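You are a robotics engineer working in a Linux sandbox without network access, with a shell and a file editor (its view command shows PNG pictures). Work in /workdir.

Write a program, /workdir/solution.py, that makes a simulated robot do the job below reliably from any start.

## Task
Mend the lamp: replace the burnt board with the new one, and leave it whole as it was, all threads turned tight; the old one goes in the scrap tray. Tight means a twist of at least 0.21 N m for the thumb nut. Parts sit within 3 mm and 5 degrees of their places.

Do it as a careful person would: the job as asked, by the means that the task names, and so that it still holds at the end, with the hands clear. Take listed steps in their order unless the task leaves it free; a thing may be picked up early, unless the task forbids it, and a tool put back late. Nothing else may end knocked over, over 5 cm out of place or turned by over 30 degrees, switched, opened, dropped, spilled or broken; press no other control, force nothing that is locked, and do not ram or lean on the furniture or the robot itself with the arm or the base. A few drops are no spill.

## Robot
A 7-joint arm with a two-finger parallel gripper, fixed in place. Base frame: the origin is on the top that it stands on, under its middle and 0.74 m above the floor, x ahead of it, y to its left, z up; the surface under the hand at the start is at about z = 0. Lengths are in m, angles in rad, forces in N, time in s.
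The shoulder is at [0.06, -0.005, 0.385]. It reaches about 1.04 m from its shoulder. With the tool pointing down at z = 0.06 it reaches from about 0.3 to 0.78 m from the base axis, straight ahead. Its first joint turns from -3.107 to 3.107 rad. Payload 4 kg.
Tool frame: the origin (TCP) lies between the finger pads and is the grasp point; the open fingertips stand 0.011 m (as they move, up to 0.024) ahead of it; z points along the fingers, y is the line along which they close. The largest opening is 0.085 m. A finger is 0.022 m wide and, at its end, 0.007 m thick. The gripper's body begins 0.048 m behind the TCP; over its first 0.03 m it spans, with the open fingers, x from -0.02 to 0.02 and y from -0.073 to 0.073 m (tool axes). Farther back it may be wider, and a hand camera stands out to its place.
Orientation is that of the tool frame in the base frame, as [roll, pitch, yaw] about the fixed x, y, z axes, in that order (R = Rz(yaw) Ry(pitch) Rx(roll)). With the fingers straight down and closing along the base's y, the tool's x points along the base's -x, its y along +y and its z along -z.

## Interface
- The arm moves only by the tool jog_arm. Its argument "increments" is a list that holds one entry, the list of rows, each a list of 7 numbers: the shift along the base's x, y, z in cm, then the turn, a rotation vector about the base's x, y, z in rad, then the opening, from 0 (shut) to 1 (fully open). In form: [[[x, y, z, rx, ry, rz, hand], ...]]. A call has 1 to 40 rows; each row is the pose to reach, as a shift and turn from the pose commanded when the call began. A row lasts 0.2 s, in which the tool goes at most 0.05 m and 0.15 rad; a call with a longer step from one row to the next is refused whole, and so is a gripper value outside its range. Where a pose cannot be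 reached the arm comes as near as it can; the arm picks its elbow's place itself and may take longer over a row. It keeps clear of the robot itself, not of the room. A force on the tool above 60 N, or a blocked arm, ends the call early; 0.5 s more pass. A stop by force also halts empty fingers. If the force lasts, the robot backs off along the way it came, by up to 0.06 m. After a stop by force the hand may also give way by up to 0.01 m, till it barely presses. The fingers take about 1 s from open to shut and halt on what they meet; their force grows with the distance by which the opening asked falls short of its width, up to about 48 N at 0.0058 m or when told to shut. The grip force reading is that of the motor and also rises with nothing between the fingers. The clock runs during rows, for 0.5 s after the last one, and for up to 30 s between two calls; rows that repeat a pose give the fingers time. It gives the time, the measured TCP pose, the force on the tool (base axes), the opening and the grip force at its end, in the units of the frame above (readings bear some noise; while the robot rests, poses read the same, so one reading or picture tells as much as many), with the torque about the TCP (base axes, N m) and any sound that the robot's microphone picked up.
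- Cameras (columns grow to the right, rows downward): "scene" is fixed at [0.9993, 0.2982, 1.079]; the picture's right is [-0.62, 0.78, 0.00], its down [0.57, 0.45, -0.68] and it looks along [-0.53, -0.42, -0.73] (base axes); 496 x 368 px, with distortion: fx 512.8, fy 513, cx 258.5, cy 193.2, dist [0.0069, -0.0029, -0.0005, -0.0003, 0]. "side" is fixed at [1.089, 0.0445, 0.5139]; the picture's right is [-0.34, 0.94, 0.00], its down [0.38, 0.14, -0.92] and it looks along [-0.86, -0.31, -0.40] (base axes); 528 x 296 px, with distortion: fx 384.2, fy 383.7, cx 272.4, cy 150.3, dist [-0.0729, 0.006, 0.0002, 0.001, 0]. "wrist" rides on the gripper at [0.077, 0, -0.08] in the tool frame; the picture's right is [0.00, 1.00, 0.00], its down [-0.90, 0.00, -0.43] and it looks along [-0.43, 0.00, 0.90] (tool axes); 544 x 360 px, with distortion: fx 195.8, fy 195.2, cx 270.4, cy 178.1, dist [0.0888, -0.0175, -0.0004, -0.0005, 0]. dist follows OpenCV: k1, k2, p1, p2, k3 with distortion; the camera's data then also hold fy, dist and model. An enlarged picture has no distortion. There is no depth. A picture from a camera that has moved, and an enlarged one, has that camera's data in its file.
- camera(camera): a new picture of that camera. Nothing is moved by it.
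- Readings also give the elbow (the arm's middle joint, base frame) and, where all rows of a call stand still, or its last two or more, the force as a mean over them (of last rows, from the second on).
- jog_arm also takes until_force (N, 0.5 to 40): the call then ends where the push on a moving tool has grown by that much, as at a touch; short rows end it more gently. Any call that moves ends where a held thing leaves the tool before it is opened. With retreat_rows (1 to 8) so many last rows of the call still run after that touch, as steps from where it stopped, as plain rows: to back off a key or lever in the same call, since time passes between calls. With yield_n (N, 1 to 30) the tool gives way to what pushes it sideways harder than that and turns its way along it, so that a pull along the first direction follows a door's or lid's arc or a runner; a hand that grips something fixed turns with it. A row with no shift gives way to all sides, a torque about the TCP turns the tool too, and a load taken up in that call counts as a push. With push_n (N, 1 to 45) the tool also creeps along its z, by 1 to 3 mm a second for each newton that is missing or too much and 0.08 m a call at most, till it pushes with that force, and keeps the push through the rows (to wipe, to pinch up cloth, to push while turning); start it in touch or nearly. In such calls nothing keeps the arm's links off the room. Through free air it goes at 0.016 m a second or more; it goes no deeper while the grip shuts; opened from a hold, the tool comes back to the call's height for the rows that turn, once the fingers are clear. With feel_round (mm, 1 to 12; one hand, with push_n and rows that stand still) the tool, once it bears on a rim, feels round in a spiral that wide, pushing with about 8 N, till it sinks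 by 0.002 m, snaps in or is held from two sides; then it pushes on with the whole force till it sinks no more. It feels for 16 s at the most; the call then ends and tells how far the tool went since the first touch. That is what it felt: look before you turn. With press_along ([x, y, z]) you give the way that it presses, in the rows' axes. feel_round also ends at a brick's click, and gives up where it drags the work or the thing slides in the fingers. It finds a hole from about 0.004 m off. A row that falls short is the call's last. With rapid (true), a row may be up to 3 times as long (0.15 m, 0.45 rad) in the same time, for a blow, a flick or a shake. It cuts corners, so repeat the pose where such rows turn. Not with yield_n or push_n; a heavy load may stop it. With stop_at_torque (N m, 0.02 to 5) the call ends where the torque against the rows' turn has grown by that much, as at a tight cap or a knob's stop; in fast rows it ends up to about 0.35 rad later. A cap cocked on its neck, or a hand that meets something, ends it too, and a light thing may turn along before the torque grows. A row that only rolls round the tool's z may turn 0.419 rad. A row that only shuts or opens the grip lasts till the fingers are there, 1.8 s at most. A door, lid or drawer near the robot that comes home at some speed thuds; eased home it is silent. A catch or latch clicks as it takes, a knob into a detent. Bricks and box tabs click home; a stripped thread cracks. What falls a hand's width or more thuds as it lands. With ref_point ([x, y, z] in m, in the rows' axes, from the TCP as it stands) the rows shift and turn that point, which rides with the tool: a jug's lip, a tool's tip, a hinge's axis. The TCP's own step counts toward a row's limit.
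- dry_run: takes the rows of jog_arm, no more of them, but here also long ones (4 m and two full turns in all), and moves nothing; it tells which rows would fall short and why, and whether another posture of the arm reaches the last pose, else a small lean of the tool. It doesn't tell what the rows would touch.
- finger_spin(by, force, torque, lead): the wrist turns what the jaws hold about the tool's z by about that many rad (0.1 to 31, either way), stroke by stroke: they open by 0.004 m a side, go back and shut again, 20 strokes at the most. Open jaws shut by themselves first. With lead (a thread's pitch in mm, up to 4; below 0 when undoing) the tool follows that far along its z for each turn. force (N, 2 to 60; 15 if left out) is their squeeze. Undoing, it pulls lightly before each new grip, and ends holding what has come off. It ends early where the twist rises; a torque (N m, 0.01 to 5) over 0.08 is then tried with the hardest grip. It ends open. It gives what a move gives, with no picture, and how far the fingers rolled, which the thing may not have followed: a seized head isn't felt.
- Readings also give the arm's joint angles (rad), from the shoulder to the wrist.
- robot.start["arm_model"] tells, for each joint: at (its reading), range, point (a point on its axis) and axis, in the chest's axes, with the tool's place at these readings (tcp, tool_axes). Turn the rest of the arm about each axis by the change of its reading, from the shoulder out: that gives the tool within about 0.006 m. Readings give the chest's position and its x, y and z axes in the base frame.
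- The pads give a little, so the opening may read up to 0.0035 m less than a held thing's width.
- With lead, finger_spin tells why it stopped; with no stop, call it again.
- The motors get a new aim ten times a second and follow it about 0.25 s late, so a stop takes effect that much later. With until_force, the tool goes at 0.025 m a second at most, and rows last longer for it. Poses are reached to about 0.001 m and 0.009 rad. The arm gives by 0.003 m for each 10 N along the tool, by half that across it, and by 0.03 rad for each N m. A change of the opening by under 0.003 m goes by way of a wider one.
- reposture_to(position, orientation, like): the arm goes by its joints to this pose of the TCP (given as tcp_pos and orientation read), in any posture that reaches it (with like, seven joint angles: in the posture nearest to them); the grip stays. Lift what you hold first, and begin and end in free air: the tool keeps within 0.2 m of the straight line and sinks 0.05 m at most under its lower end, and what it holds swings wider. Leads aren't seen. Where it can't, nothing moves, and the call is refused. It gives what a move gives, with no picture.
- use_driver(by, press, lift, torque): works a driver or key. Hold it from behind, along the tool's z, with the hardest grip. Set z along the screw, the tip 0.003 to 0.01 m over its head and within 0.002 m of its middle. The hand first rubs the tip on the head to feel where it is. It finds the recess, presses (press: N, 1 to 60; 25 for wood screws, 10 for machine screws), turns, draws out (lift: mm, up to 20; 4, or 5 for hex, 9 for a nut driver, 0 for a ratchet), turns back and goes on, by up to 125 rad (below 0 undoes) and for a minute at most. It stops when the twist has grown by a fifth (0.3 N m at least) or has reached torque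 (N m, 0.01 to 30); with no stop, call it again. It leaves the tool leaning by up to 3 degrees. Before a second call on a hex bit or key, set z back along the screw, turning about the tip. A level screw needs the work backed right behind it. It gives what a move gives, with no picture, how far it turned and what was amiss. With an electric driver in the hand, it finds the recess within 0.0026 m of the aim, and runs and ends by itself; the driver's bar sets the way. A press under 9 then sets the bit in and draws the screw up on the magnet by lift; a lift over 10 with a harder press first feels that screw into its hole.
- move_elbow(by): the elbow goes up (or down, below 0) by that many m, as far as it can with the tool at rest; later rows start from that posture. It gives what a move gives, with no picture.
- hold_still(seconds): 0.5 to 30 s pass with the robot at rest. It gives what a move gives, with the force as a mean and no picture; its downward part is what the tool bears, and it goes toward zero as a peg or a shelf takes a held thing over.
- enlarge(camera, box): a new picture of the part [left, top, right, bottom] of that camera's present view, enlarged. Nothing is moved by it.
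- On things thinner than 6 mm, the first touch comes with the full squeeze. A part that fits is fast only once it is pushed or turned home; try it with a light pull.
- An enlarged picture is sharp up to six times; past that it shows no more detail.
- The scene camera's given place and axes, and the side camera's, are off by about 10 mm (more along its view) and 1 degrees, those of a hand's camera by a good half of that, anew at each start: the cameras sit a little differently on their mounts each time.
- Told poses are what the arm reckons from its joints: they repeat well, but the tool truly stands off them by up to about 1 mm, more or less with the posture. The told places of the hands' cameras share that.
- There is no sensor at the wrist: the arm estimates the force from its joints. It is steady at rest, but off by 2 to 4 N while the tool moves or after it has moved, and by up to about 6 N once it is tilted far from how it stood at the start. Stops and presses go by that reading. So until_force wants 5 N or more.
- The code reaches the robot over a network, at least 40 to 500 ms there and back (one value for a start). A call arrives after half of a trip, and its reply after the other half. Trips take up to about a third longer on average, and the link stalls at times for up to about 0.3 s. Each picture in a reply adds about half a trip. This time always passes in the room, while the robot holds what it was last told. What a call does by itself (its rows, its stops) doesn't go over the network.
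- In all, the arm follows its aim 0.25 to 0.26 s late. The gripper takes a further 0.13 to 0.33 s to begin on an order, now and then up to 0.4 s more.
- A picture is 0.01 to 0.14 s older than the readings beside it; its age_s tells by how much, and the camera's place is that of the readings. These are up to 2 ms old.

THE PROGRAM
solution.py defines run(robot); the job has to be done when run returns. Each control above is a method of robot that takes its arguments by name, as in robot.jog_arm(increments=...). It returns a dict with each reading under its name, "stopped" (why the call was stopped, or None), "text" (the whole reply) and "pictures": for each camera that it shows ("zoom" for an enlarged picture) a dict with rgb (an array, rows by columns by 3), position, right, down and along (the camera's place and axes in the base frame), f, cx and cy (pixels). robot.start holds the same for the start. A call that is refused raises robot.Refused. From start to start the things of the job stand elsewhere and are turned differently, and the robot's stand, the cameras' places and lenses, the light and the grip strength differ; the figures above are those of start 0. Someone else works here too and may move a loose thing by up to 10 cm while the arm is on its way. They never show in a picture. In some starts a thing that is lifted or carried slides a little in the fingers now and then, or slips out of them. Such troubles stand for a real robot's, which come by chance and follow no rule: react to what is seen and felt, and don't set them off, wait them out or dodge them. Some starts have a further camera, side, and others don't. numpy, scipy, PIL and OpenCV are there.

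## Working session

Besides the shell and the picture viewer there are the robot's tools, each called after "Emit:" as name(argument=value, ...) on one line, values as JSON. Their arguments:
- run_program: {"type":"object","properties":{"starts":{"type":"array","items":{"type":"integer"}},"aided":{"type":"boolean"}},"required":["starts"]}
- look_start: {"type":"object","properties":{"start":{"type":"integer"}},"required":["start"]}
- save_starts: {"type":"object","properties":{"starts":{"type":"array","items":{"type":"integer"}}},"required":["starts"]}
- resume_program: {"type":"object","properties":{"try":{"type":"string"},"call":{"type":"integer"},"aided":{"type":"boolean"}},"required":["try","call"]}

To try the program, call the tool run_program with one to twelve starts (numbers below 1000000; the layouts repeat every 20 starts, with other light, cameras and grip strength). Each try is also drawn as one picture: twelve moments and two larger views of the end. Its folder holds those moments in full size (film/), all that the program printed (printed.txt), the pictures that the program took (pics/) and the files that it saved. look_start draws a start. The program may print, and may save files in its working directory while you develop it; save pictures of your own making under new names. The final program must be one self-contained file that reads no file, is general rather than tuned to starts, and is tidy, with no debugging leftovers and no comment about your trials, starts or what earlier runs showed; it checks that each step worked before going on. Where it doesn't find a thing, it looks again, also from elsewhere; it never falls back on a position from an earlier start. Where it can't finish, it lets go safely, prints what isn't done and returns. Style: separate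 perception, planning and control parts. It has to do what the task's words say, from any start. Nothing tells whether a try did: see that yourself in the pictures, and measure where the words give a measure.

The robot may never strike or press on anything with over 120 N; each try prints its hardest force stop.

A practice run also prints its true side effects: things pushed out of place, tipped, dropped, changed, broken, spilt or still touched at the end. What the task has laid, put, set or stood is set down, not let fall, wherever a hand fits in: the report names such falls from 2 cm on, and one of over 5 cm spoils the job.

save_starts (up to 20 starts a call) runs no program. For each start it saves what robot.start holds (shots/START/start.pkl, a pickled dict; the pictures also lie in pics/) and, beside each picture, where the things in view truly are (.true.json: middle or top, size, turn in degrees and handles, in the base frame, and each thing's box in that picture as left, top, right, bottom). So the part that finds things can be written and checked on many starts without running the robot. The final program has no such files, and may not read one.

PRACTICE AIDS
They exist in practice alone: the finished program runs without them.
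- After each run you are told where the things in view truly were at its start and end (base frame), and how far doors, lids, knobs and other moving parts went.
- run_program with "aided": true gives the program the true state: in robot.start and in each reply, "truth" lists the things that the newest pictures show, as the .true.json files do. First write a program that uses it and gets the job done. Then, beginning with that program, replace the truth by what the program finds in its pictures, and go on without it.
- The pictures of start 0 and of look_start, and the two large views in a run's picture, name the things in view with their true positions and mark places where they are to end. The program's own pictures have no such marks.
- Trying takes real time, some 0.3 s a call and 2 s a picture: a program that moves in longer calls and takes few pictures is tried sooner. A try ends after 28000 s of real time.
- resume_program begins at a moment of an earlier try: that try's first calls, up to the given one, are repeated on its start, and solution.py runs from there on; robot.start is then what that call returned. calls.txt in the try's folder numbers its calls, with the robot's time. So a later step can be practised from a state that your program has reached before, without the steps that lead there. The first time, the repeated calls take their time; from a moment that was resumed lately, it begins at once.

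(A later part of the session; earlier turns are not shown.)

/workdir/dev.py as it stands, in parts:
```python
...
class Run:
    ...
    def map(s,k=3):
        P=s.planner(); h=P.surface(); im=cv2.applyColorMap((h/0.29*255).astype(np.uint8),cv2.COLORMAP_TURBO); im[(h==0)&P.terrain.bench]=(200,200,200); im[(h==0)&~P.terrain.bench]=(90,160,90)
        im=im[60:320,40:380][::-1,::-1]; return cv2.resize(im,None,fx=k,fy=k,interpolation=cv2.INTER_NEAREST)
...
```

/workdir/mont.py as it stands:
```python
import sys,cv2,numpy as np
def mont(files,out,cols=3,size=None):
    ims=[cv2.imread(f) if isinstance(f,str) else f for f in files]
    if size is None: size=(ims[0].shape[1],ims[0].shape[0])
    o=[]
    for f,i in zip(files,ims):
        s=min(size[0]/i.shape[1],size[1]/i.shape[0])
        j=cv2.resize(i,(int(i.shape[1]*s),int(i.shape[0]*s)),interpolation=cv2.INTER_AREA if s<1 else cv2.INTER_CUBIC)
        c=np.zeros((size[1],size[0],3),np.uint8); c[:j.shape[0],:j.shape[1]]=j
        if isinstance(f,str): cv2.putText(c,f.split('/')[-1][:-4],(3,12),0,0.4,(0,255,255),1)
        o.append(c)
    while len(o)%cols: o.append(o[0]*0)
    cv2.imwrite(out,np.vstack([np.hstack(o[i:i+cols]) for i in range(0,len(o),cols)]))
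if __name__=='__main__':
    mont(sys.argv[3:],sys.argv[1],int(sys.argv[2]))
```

```bash
cd /workdir && cat src/95_dev.py src/96_dev_scen.py build.py dev.py t9.py t20.py
```

```text
import pickle, time, traceback, os
np.set_printoptions(precision=4, suppress=True, linewidth=200)
_CFG = dict(drop=0.0, scenario=None)
#CFG
_S = dict(n=0, t=0.0, truth=None, log=[], job=None, seen={}, armed=None)
def _d(p):
    return 'None' if p is None else '(%.1f %.1f %.1f y%.1f t%.1f)' % (*(p[:3, 3] * 1000), bearing(p[:3, 0]) / DEG, angle_between(p[:3, 2], Z) / DEG)
_print = print
_LOG = []
def _say(*a):
    _LOG.append('[%d %.0fs] ' % (_S['n'], _S['t']) + ' '.join(map(str, a)))
def print(*a):
    _say('PRINT', *a); _S.setdefault('said', []).append(' '.join(map(str, a))[:110])
class _Proxy:
    def __init__(s, r):
        s._r = r; s.start = r.start; s.Refused = r.Refused
        s.rng = np.random.default_rng(int(r.start['pictures']['wrist']['rgb'].sum()) % 100000 + _CFG.get('seed', 0))
        _S['rng'] = s.rng
    def __getattr__(s, name):
        f = getattr(s._r, name)
        def call(**k):
            man = _S['job'].man
            if name == 'jog_arm' and man.held and _S['armed'] is not None and not ({'push_n'} & set(k)):
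                rows = k['increments'][0]
                if _S['armed'] < len(rows):
                    i = _S['armed']; _S['armed'] = None
                    rows = [list(r) for r in (rows + rows[-1:] * 5)[:min(i + 5, 40)]]
                    for r in rows[i:]: r[6] = min((man.arm.width + 0.02) / FULL_OPENING, 1.0)
                    _S['n'] += 2; f(increments=[rows]); r = f(increments=[[[0] * 7] * 2])
                    r = dict(r, stopped='the held thing left the tool (injected)'); _say('INJECTED DROP', man.held.name, r['tcp_pos'])
                    return r
                _S['armed'] -= len(rows)
            _S['n'] += 1
            r = f(**k); _S['t'] = r.get('t', _S['t'])
            if r.get('truth'): _S['truth'] = r['truth']
            extra = [l[:160] for l in r['text'].split('\n') if any(w in l for w in ('sound', 'heard', 'out of reach', 'fell short', 'microphone'))]
            if r.get('stopped') or extra: _say('   ', name, {a: b for a, b in k.items() if a != 'increments'}, (r.get('stopped') or '')[:60], extra, 'z%.1f' % (r['tcp_pos'][2] * 1000), 'F', r['force'], 'Mz', r['moment'][2], 'w', r['gripper_width'])
            return r
        return call
def _true(shape, p):
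    names = {NEW_BOARD: 'board', BURNT_BOARD: 'burnt board', REFLECTOR: 'reflector', WINDOW: 'lamp window', SHIELD: 'amber shield', NUT: 'thumb nut', TRAY: '-'}
    c = [t for t in _S['truth'] or [] if t['name'] == names[shape]]
    if not c or p is None: return ''
    t = min(c, key=lambda t: np.linalg.norm(t['centre'] - p[:3, 3]))
    return 'err %s yaw %.1f true tilt %s' % (np.round((p[:3, 3] - t['centre']) * 1000, 1), (bearing(p[:3, 0]) / DEG - t['yaw'] + 90) % 180 - 90, t.get('tilt'))
def _name(shape): return [k for k, v in globals().items() if v is shape][0]
def _wrapf(name):
    f = globals()[name]
    def g(shape, *a, **k):
        r = f(shape, *a, **k)
        _say('  ', name, _name(shape), _d(r.pose), 'q%.2f' % r.quality, _true(shape, r.pose), 'from ' + _d(a[0]))
        _S['log'].append((_S['n'], name, _name(shape), a[0], r.pose, r.quality, _S['job'].man.arm.width, _S['truth']))
        return r
    globals()[name] = g
_wrapf('find_in_hand')
_cf = Scout.confirm
def _confirm(self, thing, view):
    g = thing.pose; r = _cf(self, thing, view)
    _say('   confirm', _name(thing.shape), _d(r.pose), 'q%.2f' % r.quality, len(view), _true(thing.shape, r.pose), 'from ' + _d(g) if distance(g, r.pose) > 0.004 else '')
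    _S['log'].append((_S['n'], 'confirm', _name(thing.shape), g, r.pose, r.quality, self.arm.width, _S['truth']))
    return r
Scout.confirm = _confirm
def _wrapm(cls, name, after=None, quiet=False):
    f = getattr(cls, name)
    def g(self, *a, **k):
        if not quiet: _say(name, *[x.name if isinstance(x, Thing) else _d(x) if isinstance(x, np.ndarray) and x.shape == (4, 4) else x.round(3) if isinstance(x, np.ndarray) else round(x, 3) if isinstance(x, float) else '' for x in a], k or '', 'q', _S['job'].man.arm.joints.round(1))
        r = f(self, *a, **k)
        if after: _say('   ->', after(self, r, *a))
        return r
    setattr(cls, name, g)
def _sight(s, r, thing, views, allowed):
    _S['log'].append((_S['n'], 'sightings', _name(thing.shape), dict(views=len(views), found=[tuple(x) for x in r], things=[(x.name, x.pose, x.lost) for x in s.plan.things], name=thing.name), r[0].pose if r else None, r[0].quality if r else 0, 0.085, _S['truth']))
    return ['%s q%.2f' % (_d(x.pose), x.quality) for x in r[:3]], _true(thing.shape, r[0].pose if r else np.eye(4))
def _arm_drop(s, r, *a):
    if _S['rng'].random() < _CFG['drop']: _S['armed'] = int(_S['rng'].integers(0, 22))
    return 'armed %s' % _S['armed']
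for _n in ('hunt', 'study'): _wrapm(Scout, _n)
_wrapm(Scout, 'sightings', _sight, True)
for _n in ('insert', 'recover', 'nudge', 'unscrew', 'tighten', 'run_down', 'turn_over'): _wrapm(Workman, _n)
_wrapm(Workman, 'take', _arm_drop)
_wrapm(Workman, 'let_go', lambda s, r, p: (_S.update(armed=None), 'let go at ' + _d(p), 'tool ' + _d(s.arm.tool))[1:], True)
_wrapm(Workman, 'strain', lambda s, r, n, w: 'strain %.2f of %.2f' % (r, w), True)
_wrapm(Arm, 'reposture')
_wrapm(Workman, 'check_grip', lambda s, r: 'grip x%.1f y%.1f z%.1f pitch %.1f w%.4f' % (*(s.grip[:3, 3] * 1000), np.degrees(np.arctan2(s.grip[0, 2], -s.grip[2, 2])), s.arm.width), True)
_wrapm(LampJob, 'survey_lamp', lambda s, r, h: r and (_d(r[0]), round(r[2], 2)), True)
_wrapm(LampJob, 'find_lamp', lambda s, r: (_d(s.plan.lamp), _true(SHIELD, s.covers[0].pose), (s.man.cameras.mount_error[:3, 3] * 1000).round(1), (Rotation.from_matrix(s.man.cameras.mount_error[:3, :3]).as_rotvec() / DEG).round(2), s.man.cameras.tone))
_wrapm(LampJob, 'make_room', lambda s, r: [(t.name[:8], _d(inverse(s.plan.lamp) @ (t.pose if t.spot is None else t.spot))) for t in s.plan.things if t is not s.burnt])
_init = LampJob.__init__
def _init2(self, robot): _init(self, robot); _S['job'] = self
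LampJob.__init__ = _init2
def _dump():
    j = _S['job']; t = j.plan.terrain
    pickle.dump(dict(log=_S['log'], err=j.man.cameras.mount_error, tone=j.man.cameras.tone, lamp=j.plan.lamp, height=t.height.astype(np.float16), bench=t.bench, things=[(x.name, x.pose, x.seat, x.spot) for x in j.plan.things]), open('state.pkl', 'wb'))
_run = run
def run(robot):
    t0 = time.time()
    try: (globals()[_CFG['scenario']] if _CFG['scenario'] else _run)(_Proxy(robot))
    except Exception: _say(traceback.format_exc()); _print(traceback.format_exc()[-250:])
    _dump(); _say('end; real %.0f s' % (time.time() - t0)); open('log.txt', 'w').write('\n'.join(_LOG) + '\n'); _print(len(_S.get('said', [])), 'lines; last:', ' | '.join(_S.get('said', [])[-1:]))


def _begin(robot):
    job=LampJob(robot); job.find_lamp(); job.find_the_rest(); job.make_room(); return job,job.man,job.plan
def _nuts(robot):
    job,man,plan=_begin(robot); a,b=job.nuts
    job.take_off(a); job.screw_on(a); job.fasten(b); job.fasten(a); job.fasten(b); job.inspect(); job.withdraw()
def _put(job,thing,atts):
    man,plan=job.man,job.plan
    man.locate(thing); goals=plan.parking_goals(thing,atts,True); man.take(thing,*plan.taking(thing,goals)); man.lay(goals); thing.lost=True
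def _upright(job,thing):
    job.man.bring(thing,lambda:job.plan.parking_goals(thing),lambda:thing.pose[2,2]>.99 and thing.pose[2,3]<.02)
def _nutflip(robot):
    job,man,plan=_begin(robot); a,b=job.nuts
    job.take_off(a); side=[ON_SIDE @ turn(Z * spin) for spin in np.arange(4) * np.pi / 2]
    _put(job,a,side); _put(job,a,[turn(X*135*DEG)@turn(Z*k*np.pi/2) for k in range(4)]); job.fit(a); job.withdraw()
def _barflip(robot):
    job,man,plan=_begin(robot); b=job.new
    for t in plan.things: t.spot=None
    for k in range(2):
        man.locate(b); b.pose=b.pose@pose(rotation=UPSIDE_DOWN) if b.pose[2,2]>0 else b.pose
        if k==0:
            real=man.confirm; fake=pose(rotation=UPSIDE_DOWN)
            def conf(thing,view):
                thing.pose=thing.pose@fake; r=real(thing,view); thing.pose=thing.pose@fake; return Sighting(r.pose@fake,r.quality)
            man.confirm=conf; man.check_grip=lambda:True
            g=plan.end_grasp(b,plan.surface(b))
            if not g: man.advance(b,[],0.4); man.locate(b); g=plan.end_grasp(b,plan.surface(b))
            man.turn_over(b,*g); del man.confirm, man.check_grip
        else: _upright(job,b)
    job.withdraw()
def _far(robot):
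    job,man,plan=_begin(robot); b=job.new
    man.bring(b,lambda:plan.parking_goals(b),lambda:b.handled and .33<radius(b.pose[:3,3])<.68); job.withdraw()
import glob,sys
dev='--dev' in sys.argv
src=''.join(open(f).read() for f in sorted(glob.glob('/workdir/src/*.py')) if dev or 'dev' not in f)
cfg=[a[2:] for a in sys.argv[1:] if a.startswith('--') and '=' in a]
src=src.replace('#CFG','_CFG.update(%s)'%', '.join(cfg))
out=[a for a in sys.argv[1:] if not a.startswith('--')]
open(out[0] if out else '/workdir/solution.py','w').write(src.rstrip()+'\n')
import subprocess,json,pickle,glob,os,time
subprocess.run(['python3','/workdir/build.py','/workdir/tmp/core.py'])
import sys; sys.path.insert(0,'/workdir/tmp')
from core import *
from mont import mont
np.set_printoptions(precision=4,suppress=True,linewidth=180)
MOUNT=pose((0.077,0,-0.08),Rotation.from_matrix(np.array([[0,1,0],[-0.9021,0,-0.4315],[-0.4315,0,0.9021]]).T).as_matrix())
def loadpic(path):
    d=json.load(open(path[:-4]+'.json')); d['rgb']=cv2.imread(path)[:,:,::-1].copy(); return d
def load(path,err=np.eye(4),opening=None):
    v=View(loadpic(path))
    if 'wrist' in path or opening is not None:
        v.pose=v.told@err; v.tool=v.told@inverse(MOUNT)
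        if opening is not None: v=v.without([apply(v.tool,s) for s in finger_solids(opening)])
    return v
def draw(v,things,k=2,shade=True):
    im=v.rgb[:,:,::-1].copy()
    if shade: im=im*(0.6+0.4*v.open[:,:,None])+np.array([40,0,40])*(1-v.open[:,:,None])
    im=cv2.resize(np.clip(im,0,255).astype(np.uint8),None,fx=k,fy=k,interpolation=cv2.INTER_CUBIC)
    for sh,pl in things:
        idx,px,n,o=visible_wires(sh,pl,v)
        for p,oo in zip(px,o): cv2.circle(im,tuple(int(round(c)) for c in ((p+0.5)*k-0.5)*8),8,(0,255,0) if oo else (255,255,0),-1,cv2.LINE_AA,3)
    return im
def desc(p):
    return 'p=%s yaw=%.2f tilt=%.2f'%(np.round(p[:3,3]*1000,2),bearing(p[:3,0])/DEG,angle_between(p[:3,2],Z)/DEG)
def twist(p): return np.r_[p[:3,3]*1000,Rotation.from_matrix(p[:3,:3]).as_rotvec()/DEG].round(2)
import core
class Run:
    def __init__(s,name):
        s.dir=f'/workdir/runs/{name}'; s.st=pickle.load(open(s.dir+'/state.pkl','rb')); s.log=s.st['log']; s.lamp=s.st['lamp']
    def path(s,n):
        if not hasattr(s,'pm'):
            calls=[int(l.split()[0]) for l in open(s.dir+'/calls.txt') if l.split()[-1] in ('camera','enlarge')]
            fs=sorted((f for f in glob.glob(s.dir+'/pics/*.png') if not os.path.basename(f).startswith('000_')),key=lambda f:int(os.path.basename(f).split('_')[0]))
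            if len(calls)!=len(fs): print('picture count differs',len(calls),len(fs))
            s.pm=dict(zip(calls[-len(fs):],fs))
        return s.pm[max(k for k in s.pm if k<=n)]
    def view(s,n,w=0.085):
        p=s.path(n); v=View(loadpic(p),s.st['tone'] if ('wrist' in p or 'zoom' in p) else None)
        if 'wrist' in p or 'zoom' in p:
            v.pose=v.told@s.st['err']; v.tool=v.told@inverse(WRIST_MOUNT); v=v.without([apply(v.tool,x) for x in finger_solids(w)])
        return v
    def entry(s,n): return [e for e in s.log if e[0]==n][-1]
    def show(s,n,k=1):
        e=s.entry(n); v=s.view(n,e[6]); return draw(v,[(getattr(core,e[2]),e[4])] if e[4] is not None else [],k)
    def planner(s):
        P=Planner(); P.lamp=s.lamp; P.terrain.height=s.st['height'].astype(np.float32); P.terrain.bench=s.st['bench']
        sh={'shield':SHIELD,'window':WINDOW,'reflector':REFLECTOR,'burnt board':BURNT_BOARD,'new board':NEW_BOARD,'scrap tray':TRAY}
        for n,p,seat,spot in s.st['things']:
            t=Thing(n,sh.get(n,NUT),p); t.seat=seat; t.spot=spot; P.things.append(t)
        return P
    def map(s,k=3):
        P=s.planner(); h=P.surface(); im=cv2.applyColorMap((h/0.29*255).astype(np.uint8),cv2.COLORMAP_TURBO); im[(h==0)&P.terrain.bench]=(200,200,200); im[(h==0)&~P.terrain.bench]=(90,160,90)
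        im=im[60:320,40:380][::-1,::-1]; return cv2.resize(im,None,fx=k,fy=k,interpolation=cv2.INTER_NEAREST)
def true_pose(e):
    names={'NEW_BOARD':'board','BURNT_BOARD':'burnt board','REFLECTOR':'reflector','WINDOW':'lamp window','SHIELD':'amber shield','NUT':'thumb nut'}
    c=[t for t in e[7] or [] if t['name']==names.get(e[2])]
    if not c or e[4] is None: return None
    return min(c,key=lambda t:np.linalg.norm(t['centre']-e[4][:3,3]))
from dev import *
# usage: t9.py run:call run:call ...
ims=[];cache={}
for a in sys.argv[1:]:
    r,n=a.split(':'); n=int(n)
    R=cache.setdefault(r,None) or Run(r); cache[r]=R
    try: im=R.show(n)
    except IndexError: im=draw(R.view(n),[],1)
    cv2.putText(im,a,(5,20),0,0.6,(0,255,255),1); ims.append(im)
c=4 if len(ims)>9 else 3 if len(ims)>4 else 2
mont(ims,'tmp/m.png',c,(476,320) if c==4 else (620,410))
from dev import *
def setup(r,n):
    R=Run(r); e=R.entry(n); info=e[3]; P=R.planner(); T={t.name:t for t in P.things}
    for nm,p,lost in info['things']: T[nm].pose,T[nm].lost=p,lost
    th=T[info['name']]; th.handled=True
    rows=[l.split() for l in open(R.dir+'/calls.txt') if l.split()[-1] in('camera','enlarge') and int(l.split()[0])<=n]
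    kind=rows[-1][-1]; calls=[int(x[0]) for x in rows if x[-1]==kind][-info['views']:]
    S=Scout.__new__(Scout); S.plan=P; views=[R.view(c) for c in calls]
    return R,e,P,T,th,S,views
```

```bash
cd /workdir && grep -E "PRINT|INJECTED|sound|heard|force" runs/022_start50/log.txt | cut -c1-230 | head -60; cat runs/022_start50/printed.txt | tail -20 | cut -c1-250
```

```text
[100 203s]     jog_arm {'until_force': 6.0} stopped in row 3: the force on the tool changed by as much a [] z134.9 F [-1.5, 1.3, -1.9] Mz 0.14 w 0.0277
[106 216s]     jog_arm {'until_force': 6.0} stopped in row 2: the force on the tool changed by as much a [] z135.4 F [0.5, -0.1, -0.9] Mz -0.07 w 0.0277
[119 232s] INJECTED DROP first thumb nut [0.682, -0.1316, 0.0407]
[119 232s] PRINT Trying again: the thing slipped out of the fingers.
[215 450s]     jog_arm {'until_force': 6.0} stopped in row 2: the force on the tool changed by as much a [] z135.8 F [0.5, -1.0, -1.3] Mz 0.0 w 0.0277
[222 463s]     jog_arm {'until_force': 6.0} stopped in row 2: the force on the tool changed by as much a [] z135.6 F [1.0, -1.2, -0.9] Mz -0.05 w 0.0277
[238 489s]     jog_arm {'until_force': 6.0} stopped in row 6: the force on the tool changed by as much a [] z26.5 F [0.6, 0.3, 0.3] Mz -0.07 w 0.0281
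[267 531s]     jog_arm {'until_force': 6.0} stopped in row 6: the force on the tool changed by as much a [] z22.5 F [-0.5, -0.5, 0.1] Mz -0.06 w 0.0581
[292 568s]     jog_arm {'until_force': 6.0} stopped in row 6: the force on the tool changed by as much a [] z24.0 F [-0.5, -0.9, -2.5] Mz -0.06 w 0.048
[318 610s]     jog_arm {'until_force': 6.0} stopped in row 6: the force on the tool changed by as much a [] z32.1 F [0.1, -1.2, -3.7] Mz 0.08 w 0.048
[348 661s]     jog_arm {'until_force': 6.0} stopped in row 6: the force on the tool changed by as much a [] z32.2 F [-0.9, -2.4, -1.1] Mz 0.07 w 0.0359
[381 714s]     jog_arm {'until_force': 6.0} stopped in row 20: the force on the tool changed by as much  [] z80.2 F [-1.2, -0.6, -2.5] Mz -0.09 w 0.0359
[409 760s]     jog_arm {'until_force': 6.0} stopped in row 15: the force on the tool changed by as much  [] z97.3 F [-0.4, -0.9, -2.8] Mz -0.07 w 0.048
[438 803s]     jog_arm {'until_force': 6.0} stopped in row 11: the force on the tool changed by as much  [] z110.7 F [-0.7, -0.6, -2.8] Mz -0.09 w 0.048
[468 845s]     jog_arm {'until_force': 6.0} stopped in row 11: the force on the tool changed by as much  [] z111.4 F [-0.3, -1.4, -1.1] Mz -0.12 w 0.0581
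[493 878s] PRINT Trying again: the first thumb nut cannot be set down as it is held.
[495 878s] INJECTED DROP first thumb nut [0.687, -0.107, 0.0617]
[531 978s] PRINT Trying again: the thing slipped out of the fingers.
[571 1071s] INJECTED DROP first thumb nut [0.6984, -0.1969, 0.0417]
[571 1071s] PRINT Trying again: the thing slipped out of the fingers.
[611 1173s] INJECTED DROP first thumb nut [0.6993, -0.1899, 0.109]
[611 1173s] PRINT Trying again: the thing slipped out of the fingers.
[657 1291s]     jog_arm {'until_force': 6.0} stopped in row 7: the force on the tool changed by as much a [] z22.7 F [0.2, -0.5, 2.2] Mz -0.08 w 0.0277
[686 1370s] PRINT Trying again: the first thumb nut is no longer where it was.
[734 1481s] INJECTED DROP first thumb nut [0.5768, -0.2883, 0.0356]
[734 1481s] PRINT Trying again: the thing slipped out of the fingers.
[741 1501s]     jog_arm {'until_force': 6.0} stopped in row 5: the force on the tool changed by as much a [] z28.0 F [-0.3, -1.0, 0.8] Mz 0.07 w 0.0269
[787 1599s]     jog_arm {'until_force': 6.0} stopped in row 6: the force on the tool changed by as much a [] z23.1 F [-0.5, -0.5, 2.5] Mz 0.06 w 0.0273
[812 1630s] INJECTED DROP first thumb nut [0.5845, -0.1631, 0.1535]
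[812 1630s] PRINT Trying again: the thing slipped out of the fingers.
[853 1740s] INJECTED DROP first thumb nut [0.6373, -0.2814, 0.1203]
[853 1740s] PRINT Trying again: the thing slipped out of the fingers.
[1097 2498s] PRINT Trying again: the first thumb nut lies where the hand cannot get at it.
[1119 2567s]     jog_arm {} stopped in row 7: the force on the tool passed its limit at  [] z278.2 F [-2.0, -0.9, 0.4] Mz 0.08 w 0.0846
[1349 3287s]     jog_arm {} stopped in row 12: the force on the tool passed its limit at [] z137.5 F [2.5, -4.2, -1.4] Mz 0.11 w 0.0846
[1349 3287s] PRINT Trying again: the first thumb nut lies where the hand cannot get at it.
[1351 3306s] PRINT Stopped, because the first thumb nut could not be put where it belongs. Not done: screw on the first thumb nut; screw the second thumb nut tight; screw the first thumb nut tight; check that the second thumb nut 
12 lines; last: Stopped, because the first thumb nut could not be put where it belongs. Not done: screw on the first thumb nut
```

```bash
cd /workdir && grep -E "PRINT|INJECTED|sound|heard" runs/022_start49/log.txt | cut -c1-200 | head -50; ls runs/022_start49
```

```text
[113 255s] INJECTED DROP first thumb nut [0.7243, -0.1029, 0.0571]
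[113 255s] PRINT Trying again: the thing slipped out of the fingers.
[260 572s] INJECTED DROP shield [0.5352, -0.0518, 0.038]
[260 572s] PRINT Trying again: the thing slipped out of the fingers.
[319 697s] INJECTED DROP reflector [0.594, -0.0107, 0.0587]
[319 697s] PRINT Trying again: the thing slipped out of the fingers.
[359 804s] INJECTED DROP burnt board [0.2781, -0.2708, 0.0671]
[359 804s] PRINT Trying again: the thing slipped out of the fingers.
[396 929s] INJECTED DROP burnt board [0.1708, -0.2404, 0.028]
[396 929s] PRINT Trying again: the thing slipped out of the fingers.
[459 1130s] PRINT Trying again: the thing slipped out of the fingers.
[569 1423s] INJECTED DROP reflector [0.5507, -0.1869, 0.1466]
[569 1423s] PRINT Trying again: the thing slipped out of the fingers.
[757 1853s] INJECTED DROP first thumb nut [0.7484, -0.1439, 0.0412]
[757 1853s] PRINT Trying again: the thing slipped out of the fingers.
[892 2152s] INJECTED DROP second thumb nut [0.4657, -0.188, 0.1483]
[892 2152s] PRINT Trying again: the thing slipped out of the fingers.
[894 2161s]     jog_arm {} stopped in row 11: the held thing left the tool; the command ['heard: thud'] z80.2 F [0.8, 1.4, -0.2] Mz 0.0 w 0.0
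[962 2365s] INJECTED DROP second thumb nut [0.5674, -0.2482, 0.1468]
[962 2365s] PRINT Trying again: the thing slipped out of the fingers.
[1164 3038s] PRINT Trying again: the second thumb nut lies where the hand cannot get at it.
[1371 3729s] PRINT Trying again: the second thumb nut is caught.
[1621 4504s] PRINT Trying again: the second thumb nut lies where the hand cannot get at it.
[1869 5289s] PRINT Trying again: the second thumb nut is caught.
[2025 5742s] PRINT Trying again: the second thumb nut is caught.
[2292 6551s] PRINT Trying again: the second thumb nut is no longer where it was.
[2306 6581s] PRINT Trying again: the second thumb nut is no longer where it was.
[2841 8304s] PRINT Trying again: the second thumb nut lies where the hand cannot get at it.
[2843 8325s] PRINT Stopped, because the second thumb nut could not be put where it belongs. Not done: screw the second thumb nut tight; screw the first thumb nut tight; check that the second thumb nut
calls.txt
film
film.png
log.txt
pics
printed.txt
solution.py
state.pkl
```

```bash
cd /workdir && for d in runs/01[4-9]_* runs/020_* runs/022_*; do f=$d/log.txt; [ -f $f ] || continue; n=$(grep -c "left the tool" $f); if [ $n -gt 0 ]; then echo "== $d"; grep -B12 "left the tool" $f | grep -E "\] (take|insert|unscrew) |left the tool" | cut -c1-150; fi; done; ls -d runs/01[4-9]_* runs/020_* | wc -l
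```

```text
== runs/019_start21
[254 455s] take window (326.6 379.6 110.7 y44.7 t180.0) 0.07  q [ 0.9  0.6 -0.1  1.7  0.1  0.8 -0.2]
[267 473s]     jog_arm {'until_force': 16} stopped in row 8: the held thing left the tool; the commande [] z135.7 F [-0.9, 0.0, 1.1] Mz 0.17 w 0.0
== runs/019_start23
[31 82s] take first thumb nut (435.3 186.4 129.1 y29.7 t180.0) 0.05  q [ 0.9  0.6  0.6  1.9 -0.5  0.8 -0. ]
[41 98s] unscrew first thumb nut  q [ 0.7  0.7  0.4  2.  -0.4  0.6  0.5]
[124 263s]     jog_arm {} stopped in row 24: the held thing left the tool; the command [] z43.1 F [0.2, -1.5, 1.0] Mz 0.12 w 0.0
== runs/020_start39
[32 70s] take first thumb nut (438.7 -175.1 129.1 y-15.0 t180.0) 0.05  q [ 0.   0.6  0.7  1.9 -0.5  0.8  0.1]
[42 84s] unscrew first thumb nut  q [-0.2  0.7  0.4  2.  -0.5  0.6  0.6]
[119 236s]     jog_arm {} stopped in row 21: the held thing left the tool; the command [] z60.6 F [-0.5, -0.4, -1.4] Mz 0.08 w 0.0
== runs/020_start41
[284 524s] take reflector (327.9 380.5 96.7 y45.0 t180.0) 0.07  q [ 0.9  0.6 -0.1  1.8  0.   0.7 -0.2]
[297 545s]     jog_arm {} stopped in row 7: the held thing left the tool; the commande [] z151.5 F [-1.2, 1.1, -0.5] Mz -0.11 w 0.0
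[375 705s] take new board (217.0 237.7 25.3 y-29.1 t180.0) 0.058  q [ 1.2  0.5  0.3  2.1 -0.2  0.8 -1.3]
[389 724s] insert (328.0 379.9 64.0 y44.9 t0.0)  q [ 0.9  0.9 -0.   2.4 -0.3 -0.1 -1.2]
[390 729s]     jog_arm {} stopped in row 16: the held thing left the tool; the command [] z152.8 F [-2.2, 0.9, -2.4] Mz -0.07 w 0.0
== runs/020_start51
[361 672s] take new board (79.4 308.6 27.1 y14.3 t170.1) 0.058  q [ 1.9  0.8  0.3  1.9 -0.3  0.8 -1.1]
[374 692s]     jog_arm {} stopped in row 7: the held thing left the tool; the commande [] z76.9 F [-1.1, 0.9, -0.7] Mz 0.04 w 0.0
[418 817s] take new board (450.8 -38.1 25.3 y0.1 t180.0) 0.058  q [-0.2  0.8 -0.1  1.8  0.1  0.7  0. ]
[429 832s] insert (449.7 187.2 64.0 y-179.8 t0.0)  q [-0.1  0.9 -0.   2.   0.1  0.2 -0. ]
[430 838s]     jog_arm {} stopped in row 20: the held thing left the tool; the command [] z152.6 F [-1.3, -0.1, 0.2] Mz 0.14 w 0.0
[588 1375s] insert (449.7 187.2 64.0 y-179.8 t0.0)  q [ 0.2  0.8  0.1  2.  -0.1  0.3 -0.2]
[605 1406s] take reflector (644.5 216.8 24.1 y89.8 t179.9) 0.07  q [ 0.2  1.1 -0.3  1.1  0.3  1.   1. ]
[617 1425s]     jog_arm {'until_force': 16} stopped in row 5: the held thing left the tool; the commande [] z38.5 F [-1.7, -0.5, -0.2] Mz -0.01 w 0.0
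== runs/022_start40
[621 1245s] take first thumb nut (583.9 -54.5 29.5 y-0.6 t150.0) 0.05  q [-0.5  0.9 -0.6  1.6  0.7  0.9  0.7]
[638 1294s]     jog_arm {} stopped in row 4: the held thing left the tool; the commande [] z62.0 F [-1.5, 0.5, -0.2] Mz -0.1 w 0.0
== runs/022_start42
[318 634s] take reflector (400.6 137.6 96.7 y0.2 t180.0) 0.07  q [ 0.3  0.5 -0.1  2.1  0.1  0.6 -0.5]
[331 653s]     jog_arm {'until_force': 16} stopped in row 8: the held thing left the tool; the commande [] z122.2 F [2.0, -0.2, 0.9] Mz 0.03 w 0.0
== runs/022_start43
[261 491s] take shield (350.2 186.5 110.7 y0.0 t180.0) 0.08  q [ 0.7  0.4  0.2  2.1 -0.2  0.6 -0.4]
[275 514s]     jog_arm {} stopped in row 3: the held thing left the tool; the commande [] z42.7 F [-0.9, 1.6, 0.8] Mz 0.0 w 0.0
[323 597s] take reflector (350.3 186.7 96.7 y-0.0 t180.0) 0.07  q [ 0.7  0.6  0.2  1.9 -0.2  0.8 -0.4]
[339 622s]     jog_arm {} stopped in row 3: the held thing left the tool; the commande [] z45.3 F [-0.8, 0.6, 0.6] Mz -0.09 w 0.0
== runs/022_start47
[26 70s] take first thumb nut (585.3 -186.1 129.1 y-30.1 t180.0) 0.05  q [-0.5  0.8 -0.2  1.4  0.2  1.   0.2]
[38 88s] unscrew first thumb nut  q [-0.4  0.9 -0.1  1.4  0.1  0.8 -0.3]
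[114 248s]     jog_arm {} stopped in row 23: the held thing left the tool; the command [] z43.5 F [0.1, 1.9, 1.1] Mz 0.04 w 0.0
[342 694s] take burnt board (499.8 -186.0 80.3 y-0.2 t180.0) 0.058  q [-0.5  0.7 -0.1  1.7  0.1  0.7  0.3]
[357 720s]     jog_arm {} stopped in row 3: the held thing left the tool; the commande [] z75.2 F [-1.4, 1.8, 0.0] Mz 0.02 w 0.0
== runs/022_start49
[245 552s] take shield (550.1 -186.9 110.8 y-0.1 t180.0) 0.08  q [-0.3  0.7  0.1  1.5 -0.1  0.9  0.4]
[261 582s]     jog_arm {} stopped in row 3: the held thing left the tool; the commande [] z45.8 F [-0.1, 1.0, -0.7] Mz -0.05 w 0.0
[444 1080s] take burnt board (492.4 38.5 26.5 y0.3 t179.9) 0.04  q [ 0.3  0.8  0.4  1.7 -0.3  0.9 -0.9]
[459 1130s]     jog_arm {} stopped in row 26: the held thing left the tool; the command [] z70.3 F [1.7, 0.6, -0.1] Mz -0.03 w 0.0
[875 2126s] take second thumb nut (385.9 -110.7 26.1 y-0.2 t180.0) 0.05  q [-0.4  0.7 -0.1  2.   0.1  0.6  0.2]
[889 2146s] insert (464.9 -186.9 113.0 y-90.2 t0.0)  q [-0.3  0.8 -0.   2.2  0.1  0.1  0.2]
[894 2161s]     jog_arm {} stopped in row 11: the held thing left the tool; the command ['heard: thud'] z80.2 F [0.8, 1.4, -0.2] Mz 0.0 w 0.0
== runs/022_start50
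[518 929s] take first thumb nut (673.7 -68.6 28.4 y56.1 t150.0) 0.05  q [-0.2  1.  -0.2  1.2  0.2  1.   1.1]
[531 978s]     jog_arm {} stopped in row 16: the held thing left the tool; the command [] z89.1 F [-1.0, -1.9, -0.2] Mz -0.01 w 0.0
== runs/022_start53
[29 78s] take first thumb nut (634.9 -187.2 129.1 y0.2 t180.0) 0.05  q [-0.3  0.9 -0.   1.1  0.   1.1  0.3]
[41 96s] unscrew first thumb nut  q [-0.3  1.  -0.   1.2  0.   1.   0.3]
[121 267s]     jog_arm {} stopped in row 25: the held thing left the tool; the command [] z79.6 F [0.8, -1.2, -0.1] Mz -0.12 w 0.0
45
```

```bash
cd /workdir && awk -F'[][ ]' '$2>=850 && $2<=1351' runs/022_start50/log.txt | cut -c1-260 | head -90
```

```text
[851 1740s]    find_in_hand NUT (764.8 -195.6 24.0 y-84.2 t180.0) q0.73 err [ 0.8 -0.6 -0. ] yaw 26.8 true tilt 180 from (764.7 -195.1 23.5 y-84.2 t180.0)
[851 1740s]    -> grip x0.7 y0.1 z20.8 pitch 150.0 w0.0281
[851 1740s]    -> armed 15
[853 1740s] INJECTED DROP first thumb nut [0.6373, -0.2814, 0.1203]
[853 1740s] PRINT Trying again: the thing slipped out of the fingers.
[853 1740s] recover  q [-0.2  0.9  0.3  1.9 -0.1 -0.3  0.7]
[854 1749s] hunt first thumb nut  q [-0.1  0.8  0.3  1.9 -0.2 -0.3  0.7]
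[854 1749s] study first thumb nut [ 0.649 -0.29   0.   ] {'close': False} q [-0.1  0.8  0.3  1.9 -0.2 -0.3  0.7]
[864 1767s]    -> (['(894.7 -209.5 13.8 y-153.1 t90.0) q0.50', '(591.6 -156.5 112.0 y0.6 t3.6) q0.01'], 'err [541.7 105.5   3.8] yaw -24.1 true tilt 0')
[864 1767s] study first thumb nut [ 0.895 -0.209  0.014] {'close': True} q [-0.3  1.   0.5  0.9 -0.4  1.4 -1. ]
[876 1799s]    -> (['(881.3 -118.1 40.9 y104.4 t64.8) q0.52', '(807.2 -284.1 13.9 y99.4 t90.0) q0.52', '(881.3 -113.6 36.6 y23.4 t122.7) q0.51'], 'err [528.3 196.9  30.9] yaw 53.4 true tilt 0')
[878 1799s] study first thumb nut [ 0.756 -0.28   0.01 ] {'close': False} q [-0.2  1.3  0.2  0.5 -0.2  1.   1.3]
[887 1831s]    -> (['(358.5 23.0 13.8 y-41.6 t90.0) q0.67', '(375.9 -319.0 36.1 y136.1 t166.9) q0.62', '(355.2 14.6 17.1 y133.4 t90.4) q0.44'], 'err [  5.5 338.    3.8] yaw 87.4 true tilt 0')
[887 1831s] study first thumb nut [0.359 0.023 0.014] {'close': True} q [-0.2  1.   0.6  0.8 -0.6  1.2 -0.9]
[900 1871s] reposture (478.7 32.5 380.0 y4.4 t180.0)  q [ 0.6  0.3  0.7  1.6 -0.2  1.3  0.2]
[905 1879s]    -> (['(257.5 61.9 13.9 y-19.7 t90.0) q0.50', '(370.4 43.5 13.8 y162.2 t90.0) q0.48', '(370.0 45.0 12.4 y-174.8 t53.0) q0.46'], 'err [-95.5 376.9   3.9] yaw -70.7 true tilt 0')
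[905 1879s] study first thumb nut [ 0.376 -0.319  0.036] {'close': True} q [-0.1  0.2 -0.2  2.1  0.   0.8  1.2]
[917 1919s]    -> (['(354.4 -315.5 19.6 y5.5 t162.3) q0.53', '(584.7 -163.4 113.0 y0.6 t0.0) q0.00'], 'err [ 1.4 -0.5  9.6] yaw -45.5 true tilt 0')
[917 1919s] study first thumb nut [0.383 0.121 0.01 ] {'close': False} q [-0.3  0.8  0.7  1.9 -0.7  0.8 -0.6]
[928 1965s] reposture (453.1 147.9 380.0 y20.6 t180.0)  q [ 0.8  0.3  0.5  1.6 -0.2  1.3  0.2]
[932 1974s]    -> (['(664.3 50.0 13.8 y-18.9 t90.0) q0.68', '(680.7 49.3 12.2 y-22.8 t53.0) q0.59', '(792.7 -267.7 13.9 y-10.4 t90.0) q0.55'], 'err [311.3 365.    3.8] yaw -69.9 true tilt 0')
[932 1974s] study first thumb nut [0.664 0.05  0.014] {'close': True} q [ 0.3 -0.  -0.1  2.3  0.   0.7  1.2]
[944 2005s]    -> (['(604.6 23.8 15.1 y-105.4 t58.5) q0.51', '(603.0 22.1 12.9 y-96.9 t58.9) q0.50', '(602.8 17.7 12.2 y-92.0 t53.0) q0.46'], 'err [251.6 338.8   5.1] yaw 23.6 true tilt 0')
[944 2005s] study first thumb nut [ 0.793 -0.268  0.014] {'close': True} q [ 0.2  1.2  0.5  0.8 -0.4  1.4 -1. ]
[950 2042s] reposture (623.7 -205.4 380.0 y-20.0 t180.0)  q [-0.3  0.7  0.2  0.8 -0.2  1.6  0.1]
[959 2055s]    -> (['(742.5 -296.2 12.4 y79.4 t53.0) q0.19', '(745.2 -297.8 13.8 y88.5 t90.0) q0.16', '(783.6 -265.8 13.8 y-7.8 t90.1) q0.15'], 'err [389.5  18.8   2.4] yaw 28.4 true tilt 0')
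[959 2055s] study first thumb nut [0.364 0.045 0.012] {'close': True} q [-0.1  1.1  0.4  1.8  0.3 -0.6  0.7]
[961 2087s] reposture (623.5 -206.0 380.0 y-20.1 t180.0)  q [-0.4  0.8 -0.1  0.8  0.1  1.6 -0. ]
[974 2105s]    -> (['(369.9 39.7 13.8 y-179.9 t90.0) q0.40', '(255.1 58.6 12.5 y-27.7 t53.1) q0.32', '(437.5 45.9 13.8 y149.2 t90.0) q0.30'], 'err [ 16.9 354.7   3.8] yaw -50.9 true tilt 0')
[974 2105s] study first thumb nut [ 0.5   -0.163 -0.   ] {'close': False} q [ 0.1  0.3 -0.1  2.2  0.   0.7 -1.2]
[983 2140s]    -> (['(855.0 -116.3 33.1 y167.4 t46.7) q0.72', '(355.9 53.8 12.4 y41.0 t53.0) q0.49', '(363.3 52.1 13.8 y-83.6 t90.0) q0.48'], 'err [502.  198.7  23.1] yaw -63.6 true tilt 0')
[983 2140s] study first thumb nut [ 0.855 -0.116  0.033] {'close': True} q [-0.7  0.7 -0.5  1.7  0.4  0.9  0.8]
[995 2174s]    -> (['(584.7 -163.4 113.0 y0.6 t0.0) q0.00'], 'err [231.7 151.6 103. ] yaw -50.4 true tilt 0')
[995 2174s] study first thumb nut [0.356 0.054 0.012] {'close': True} q [-0.1  1.1  0.   0.9 -0.   0.8 -1.2]
[1007 2220s]    -> (['(360.8 41.4 20.1 y169.8 t95.7) q0.55', '(255.7 53.7 13.8 y164.3 t90.0) q0.54', '(359.3 40.6 13.8 y170.4 t90.0) q0.47'], 'err [  7.8 356.4  10.1] yaw -61.2 true tilt 0')
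[1007 2220s] study first thumb nut [ 0.2   -0.167 -0.   ] {'close': False} q [-0.2  0.2 -0.5  2.1  0.1  0.8  1.1]
[1016 2252s]    -> (['(195.6 47.2 12.4 y170.3 t53.0) q0.52', '(184.2 61.2 13.8 y97.5 t90.0) q0.43', '(375.2 -165.6 101.9 y-93.6 t61.4) q0.43'], 'err [-157.4  362.2    2.4] yaw -60.7 true tilt 0')
[1016 2252s] study first thumb nut [0.196 0.047 0.012] {'close': True} q [-0.4  0.4  0.6  2.2 -0.3  0.8 -0.9]
[1028 2284s]    -> (['(272.4 54.2 13.9 y-178.3 t90.1) q0.39', '(266.9 54.0 12.4 y158.8 t53.0) q0.33', '(202.5 69.7 13.8 y-173.2 t90.0) q0.30'], 'err [-80.6 369.2   3.9] yaw -49.3 true tilt 0')
[1028 2284s] study first thumb nut [ 0.375 -0.166  0.102] {'close': True} q [0.4 0.  0.  2.3 0.  1.  1.2]
[1034 2314s] reposture (431.9 -195.2 380.0 y-27.7 t180.0)  q [ 0.   0.3  0.7  1.6 -0.2  1.3  0.2]
[1043 2326s]    -> (['(440.9 -203.9 95.6 y34.1 t28.9) q0.12', '(433.0 -204.8 100.4 y122.9 t167.0) q0.06', '(451.1 -102.3 10.0 y150.5 t0.0) q0.00'], 'err [ 87.9 111.1  85.6] yaw -16.9 true tilt 0')
[1043 2326s] study first thumb nut [0.483 0.29  0.012] {'close': True} q [-0.2  0.4  0.3  2.1 -0.2  0.7 -1. ]
[1044 2348s]     jog_arm {} stopped in row 21: the arm was blocked (hand on something ou [] z280.4 F [1.4, -0.2, -0.6] Mz 0.0 w 0.0846
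[1052 2361s]    -> (['(434.3 340.7 13.8 y-179.4 t90.0) q0.50', '(514.6 205.0 12.5 y-7.8 t52.9) q0.32', '(408.2 343.6 10.0 y174.2 t0.1) q0.27'], 'err [ 81.3 655.7   3.8] yaw -50.4 true tilt 0')
[1052 2361s] study first thumb nut [ 0.8  -0.16 -0.  ] {'close': False} q [ 0.2  0.5 -0.6  1.9  0.5  0.7  0.8]
[1061 2395s]    -> (['(482.5 -126.4 92.9 y-175.9 t101.6) q0.61', '(462.2 -128.8 80.2 y-178.0 t102.1) q0.55', '(436.1 -132.8 68.0 y-179.7 t173.7) q0.53'], 'err [129.5 188.6  82.9] yaw -46.9 true tilt 0')
[1061 2395s] study first thumb nut [ 0.483 -0.126  0.093] {'close': True} q [-0.2  1.   0.1  0.8 -0.1  1.1 -1.2]
[1073 2430s]    -> (['(423.8 -124.8 74.0 y-1.5 t99.8) q0.16', '(438.5 -125.2 71.3 y5.1 t104.1) q0.13', '(431.6 -120.5 91.8 y145.8 t170.4) q0.12'], 'err [ 70.8 190.2  64. ] yaw -52.5 true tilt 0')
[1073 2430s] study first thumb nut [ 0.436 -0.133  0.068] {'close': True} q [-0.7  0.7 -0.6  1.8  0.5  0.8  0.8]
[1085 2465s]    -> (['(436.1 -124.9 72.3 y1.7 t101.6) q0.14', '(430.1 -118.9 92.4 y-81.3 t36.2) q0.06', '(425.8 -119.5 87.0 y101.7 t46.0) q0.05'], 'err [ 83.1 190.1  62.3] yaw -49.3 true tilt 0')
[1085 2465s] study first thumb nut [ 0.36  -0.141  0.022] {'close': True} q [-0.3  0.5  0.1  2.  -0.1  0.6 -1.1]
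[1097 2498s]    -> (['(424.2 -120.0 102.8 y100.3 t51.9) q0.21', '(421.1 -201.3 79.3 y134.8 t156.8) q0.19', '(420.9 -203.0 90.4 y58.9 t80.0) q0.18'], 'err [ 71.2 195.   92.8] yaw 49.3 true tilt 0')
[1097 2498s] nudge first thumb nut  q [-0.8  0.7 -0.6  1.9  0.5  0.8  0.8]
[1097 2498s] PRINT Trying again: the first thumb nut lies where the hand cannot get at it.
[1097 2498s] recover  q [-0.8  0.7 -0.6  1.9  0.5  0.8  0.8]
[1098 2515s] hunt first thumb nut  q [-0.9  0.6 -0.6  1.9  0.4  1.   0.8]
[1098 2515s] study first thumb nut [0.361 0.041 0.   ] {'close': False} q [-0.9  0.6 -0.6  1.9  0.4  1.   0.8]
[1107 2531s]    -> (['(365.7 323.0 12.4 y25.8 t53.0) q0.59', '(253.4 55.4 13.9 y162.4 t90.0) q0.58', '(367.6 316.0 13.9 y179.5 t90.0) q0.56'], 'err [ 12.7 638.    2.4] yaw -25.2 true tilt 0')
[1107 2531s] study first thumb nut [0.366 0.323 0.012] {'close': True} q [-0.1  0.3 -0.3  2.2  0.2  0.6 -1.4]
[1109 2550s] reposture (476.2 56.4 380.0 y7.7 t180.0)  q [-0.3  0.4 -0.6  1.6  0.2  1.3 -0.2]
[1119 2567s]     jog_arm {} stopped in row 7: the force on the tool passed its limit at  [] z278.2 F [-2.0, -0.9, 0.4] Mz 0.08 w 0.0846
[1119 2567s]    -> (['(341.2 223.1 13.8 y-7.8 t90.0) q0.29', '(341.4 223.9 15.5 y-6.4 t86.4) q0.29', '(454.3 372.9 13.9 y-163.9 t90.0) q0.24'], 'err [-11.8 538.1   3.8] yaw -58.8 true tilt 0')
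[1119 2567s] study first thumb nut [0.253 0.055 0.014] {'close': True} q [ 0.3  0.3 -0.5  2.   0.1  0.6  0.2]
[1131 2596s]    -> (['(266.4 52.9 13.8 y173.9 t90.0) q0.49', '(315.9 52.0 13.8 y159.4 t90.0) q0.41', '(261.0 60.2 10.1 y26.2 t0.1) q0.36'], 'err [-86.6 367.9   3.8] yaw -57.1 true tilt 0')
[1133 2596s] study first thumb nut [ 0.756 -0.28   0.01 ] {'close': False} q [ 0.   0.  -0.3  2.5  0.   0.6 -1.2]
[1135 2621s] reposture (463.7 116.0 380.0 y16.0 t180.0)  q [-0.   0.3 -0.4  1.6  0.1  1.3 -0.1]
[1145 2641s]    -> (['(377.9 -319.3 32.7 y117.3 t130.3) q0.84', '(380.8 -311.2 29.6 y-20.1 t76.3) q0.57', '(605.5 229.8 13.5 y-65.9 t92.8) q0.55'], 'err [24.9 -4.3 22.7] yaw 66.3 true tilt 0')
[1145 2641s] study first thumb nut [ 0.378 -0.319  0.033] {'close': True} q [-0.4  1.  -0.1  0.8  0.   1.1  1.2]
[1157 2673s]    -> (['(412.3 -229.9 47.9 y143.2 t26.9) q0.11', '(410.6 -229.0 50.7 y156.6 t74.2) q0.05', '(584.7 -163.4 113.0 y0.6 t0.0) q0.00'], 'err [59.3 85.1 37.9] yaw -87.8 true tilt 0')
[1157 2673s] study first thumb nut [0.606 0.23  0.013] {'close': True} q [-0.4  0.8  0.6  1.9 -0.7  0.7 -0.6]
[1169 2718s]    -> (['(582.4 141.6 13.8 y-40.6 t90.0) q0.23', '(579.6 135.3 10.0 y161.7 t0.0) q0.21', '(583.5 142.1 12.4 y-89.6 t53.0) q0.18'], 'err [229.4 456.6   3.8] yaw 88.4 true tilt 0')
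[1169 2718s] study first thumb nut [0.597 0.075 0.01 ] {'close': True} q [ 0.3  1.  -0.1  1.3  0.1  0.9  1.1]
[1181 2758s]    -> (['(556.6 122.6 12.4 y-96.8 t53.0) q0.20', '(550.0 -14.0 10.0 y-128.2 t180.0) q0.06', '(584.7 -163.4 113.0 y0.6 t0.0) q0.00'], 'err [203.6 437.6   2.4] yaw 32.2 true tilt 0')
[1181 2758s] study first thumb nut [ 0.379 -0.176  0.01 ] {'close': False} q [ 0.2  1.2  0.4  0.6 -0.3  1.7 -1.1]
[1190 2797s]    -> (['(619.3 -186.3 20.7 y104.2 t40.8) q0.54', '(549.1 17.4 13.8 y-106.0 t90.0) q0.52', '(248.0 81.9 12.3 y155.0 t53.0) q0.49'], 'err [266.3 128.7  10.7] yaw 53.2 true tilt 0')
[1190 2797s] study first thumb nut [ 0.619 -0.186  0.021] {'close': True} q [-0.5  0.4 -0.   2.   0.   0.7  1.2]
[1202 2829s]    -> (['(623.8 -132.2 104.4 y-62.2 t54.1) q0.37', '(623.1 -150.4 114.7 y-95.6 t73.1) q0.35', '(619.4 -133.7 105.8 y177.5 t162.5) q0.27'], 'err [270.8 182.8  94.4] yaw 66.8 true tilt 0')
[1202 2829s] study first thumb nut [0.549 0.017 0.014] {'close': True} q [-0.1  1.2  0.6  0.9 -0.5  1.4 -0.9]
[1214 2859s]    -> (['(548.8 -23.0 14.0 y-75.3 t89.9) q0.18', '(576.0 97.8 13.8 y-126.4 t90.0) q0.15', '(537.5 -31.5 10.0 y151.2 t180.0) q0.12'], 'err [195.8 292.    4. ] yaw 53.7 true tilt 0')
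[1214 2859s] study first thumb nut [0.248 0.082 0.012] {'close': True} q [-0.   0.9 -0.1  1.4  0.1  1.1  1.2]
[1226 2894s]    -> (['(292.6 26.8 13.8 y158.6 t90.0) q0.50', '(205.0 46.4 13.9 y162.8 t90.0) q0.45', '(306.6 26.3 12.4 y-12.6 t53.0) q0.34'], 'err [-60.4 341.8   3.8] yaw -72.4 true tilt 0')
[1226 2894s] study first thumb nut [ 0.5   -0.163 -0.   ] {'close': False} q [-0.2 -0.1 -0.5  2.4 -0.   0.8 -1.1]
[1228 2918s] reposture (445.6 166.5 380.0 y23.3 t180.0)  q [-0.1  0.4 -0.6  1.6  0.2  1.3 -0.2]
[1238 2940s]    -> (['(854.4 -116.5 33.7 y135.4 t46.6) q0.72', '(293.6 28.7 12.4 y176.3 t53.0) q0.46', '(293.0 30.6 13.9 y166.1 t90.0) q0.45'], 'err [501.4 198.5  23.7] yaw 84.4 true tilt 0')
[1238 2940s] study first thumb nut [ 0.854 -0.117  0.034] {'close': True} q [-0.5  0.6 -0.2  1.7  0.1  0.9  1.1]
[1250 2974s]    -> (['(584.7 -163.4 113.0 y0.6 t0.0) q0.00'], 'err [231.7 151.6 103. ] yaw -50.4 true tilt 0')
[1250 2974s] study first thumb nut [0.294 0.029 0.012] {'close': True} q [-0.   1.1  0.3  0.9 -0.4  0.8 -1. ]
[1262 3015s]    -> (['(396.5 60.4 13.9 y-7.4 t90.0) q0.39', '(399.3 61.0 12.3 y-11.9 t53.0) q0.35', '(386.3 65.2 10.0 y-25.5 t0.0) q0.32'], 'err [ 43.5 375.4   3.9] yaw -58.4 true tilt 0')
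[1262 3015s] study first thumb nut [ 0.2   -0.167 -0.   ] {'close': False} q [-0.1  0.3 -0.3  2.1  0.1  0.9  1.1]
```

```bash
cd /workdir && cat > t21.py <<'EOF'
from dev import *
ims=[]
for r in sys.argv[1:]:
    R=Run(r); im=R.map(2); cv2.putText(im,r,(5,20),0,0.6,(0,255,255),1); ims.append(im)
mont(ims,'tmp/m.png',2 if len(ims)<5 else 3,(680,520) if len(ims)<5 else (544,416))
EOF
python3 t21.py 022_start50 022_start49 022_start40 022_start53; awk -F'[][ ]' '$2>=1320 && $2<=1351' runs/022_start50/log.txt | cut -c1-260
```

```text
[1328 3203s]    -> (['(429.7 -121.6 92.9 y-25.9 t155.6) q0.11', '(436.8 -124.9 72.4 y3.4 t99.3) q0.11', '(416.2 -125.2 69.6 y21.7 t105.8) q0.11'], 'err [ 76.7 193.4  82.9] yaw -76.9 true tilt 0')
[1328 3203s] study first thumb nut [ 0.547 -0.035  0.012] {'close': True} q [-0.6  0.6 -0.4  1.9  0.3  0.7  0.9]
[1340 3246s]    -> (['(537.5 -28.4 14.1 y88.2 t90.1) q0.23', '(553.5 22.8 13.9 y-99.6 t90.0) q0.21', '(554.0 23.7 12.4 y-92.2 t53.0) q0.19'], 'err [184.5 286.6   4.1] yaw 37.2 true tilt 0')
[1340 3246s] study first thumb nut [0.57  0.291 0.014] {'close': True} q [ 0.1  0.8  0.2  1.7 -0.3  0.7 -1. ]
[1349 3287s]     jog_arm {} stopped in row 12: the force on the tool passed its limit at [] z137.5 F [2.5, -4.2, -1.4] Mz 0.11 w 0.0846
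[1349 3287s]    -> (['(514.1 351.4 12.3 y168.9 t53.0) q0.27', '(519.5 352.5 12.4 y-143.9 t53.0) q0.23', '(516.5 350.1 13.9 y-152.9 t90.0) q0.23'], 'err [161.1 666.4   2.3] yaw -62.1 true tilt 0')
[1349 3287s] nudge first thumb nut  q [ 0.2  0.9 -0.4  1.5  0.3  0.7  0.5]
[1349 3287s] PRINT Trying again: the first thumb nut lies where the hand cannot get at it.
[1349 3287s] recover  q [ 0.2  0.9 -0.4  1.5  0.3  0.7  0.5]
[1351 3306s] PRINT Stopped, because the first thumb nut could not be put where it belongs. Not done: screw on the first thumb nut; screw the second thumb nut tight; screw the first thumb nut tight; check that the second thumb nut is still tight; check that the
[1351 3306s] end; real 3686 s
```

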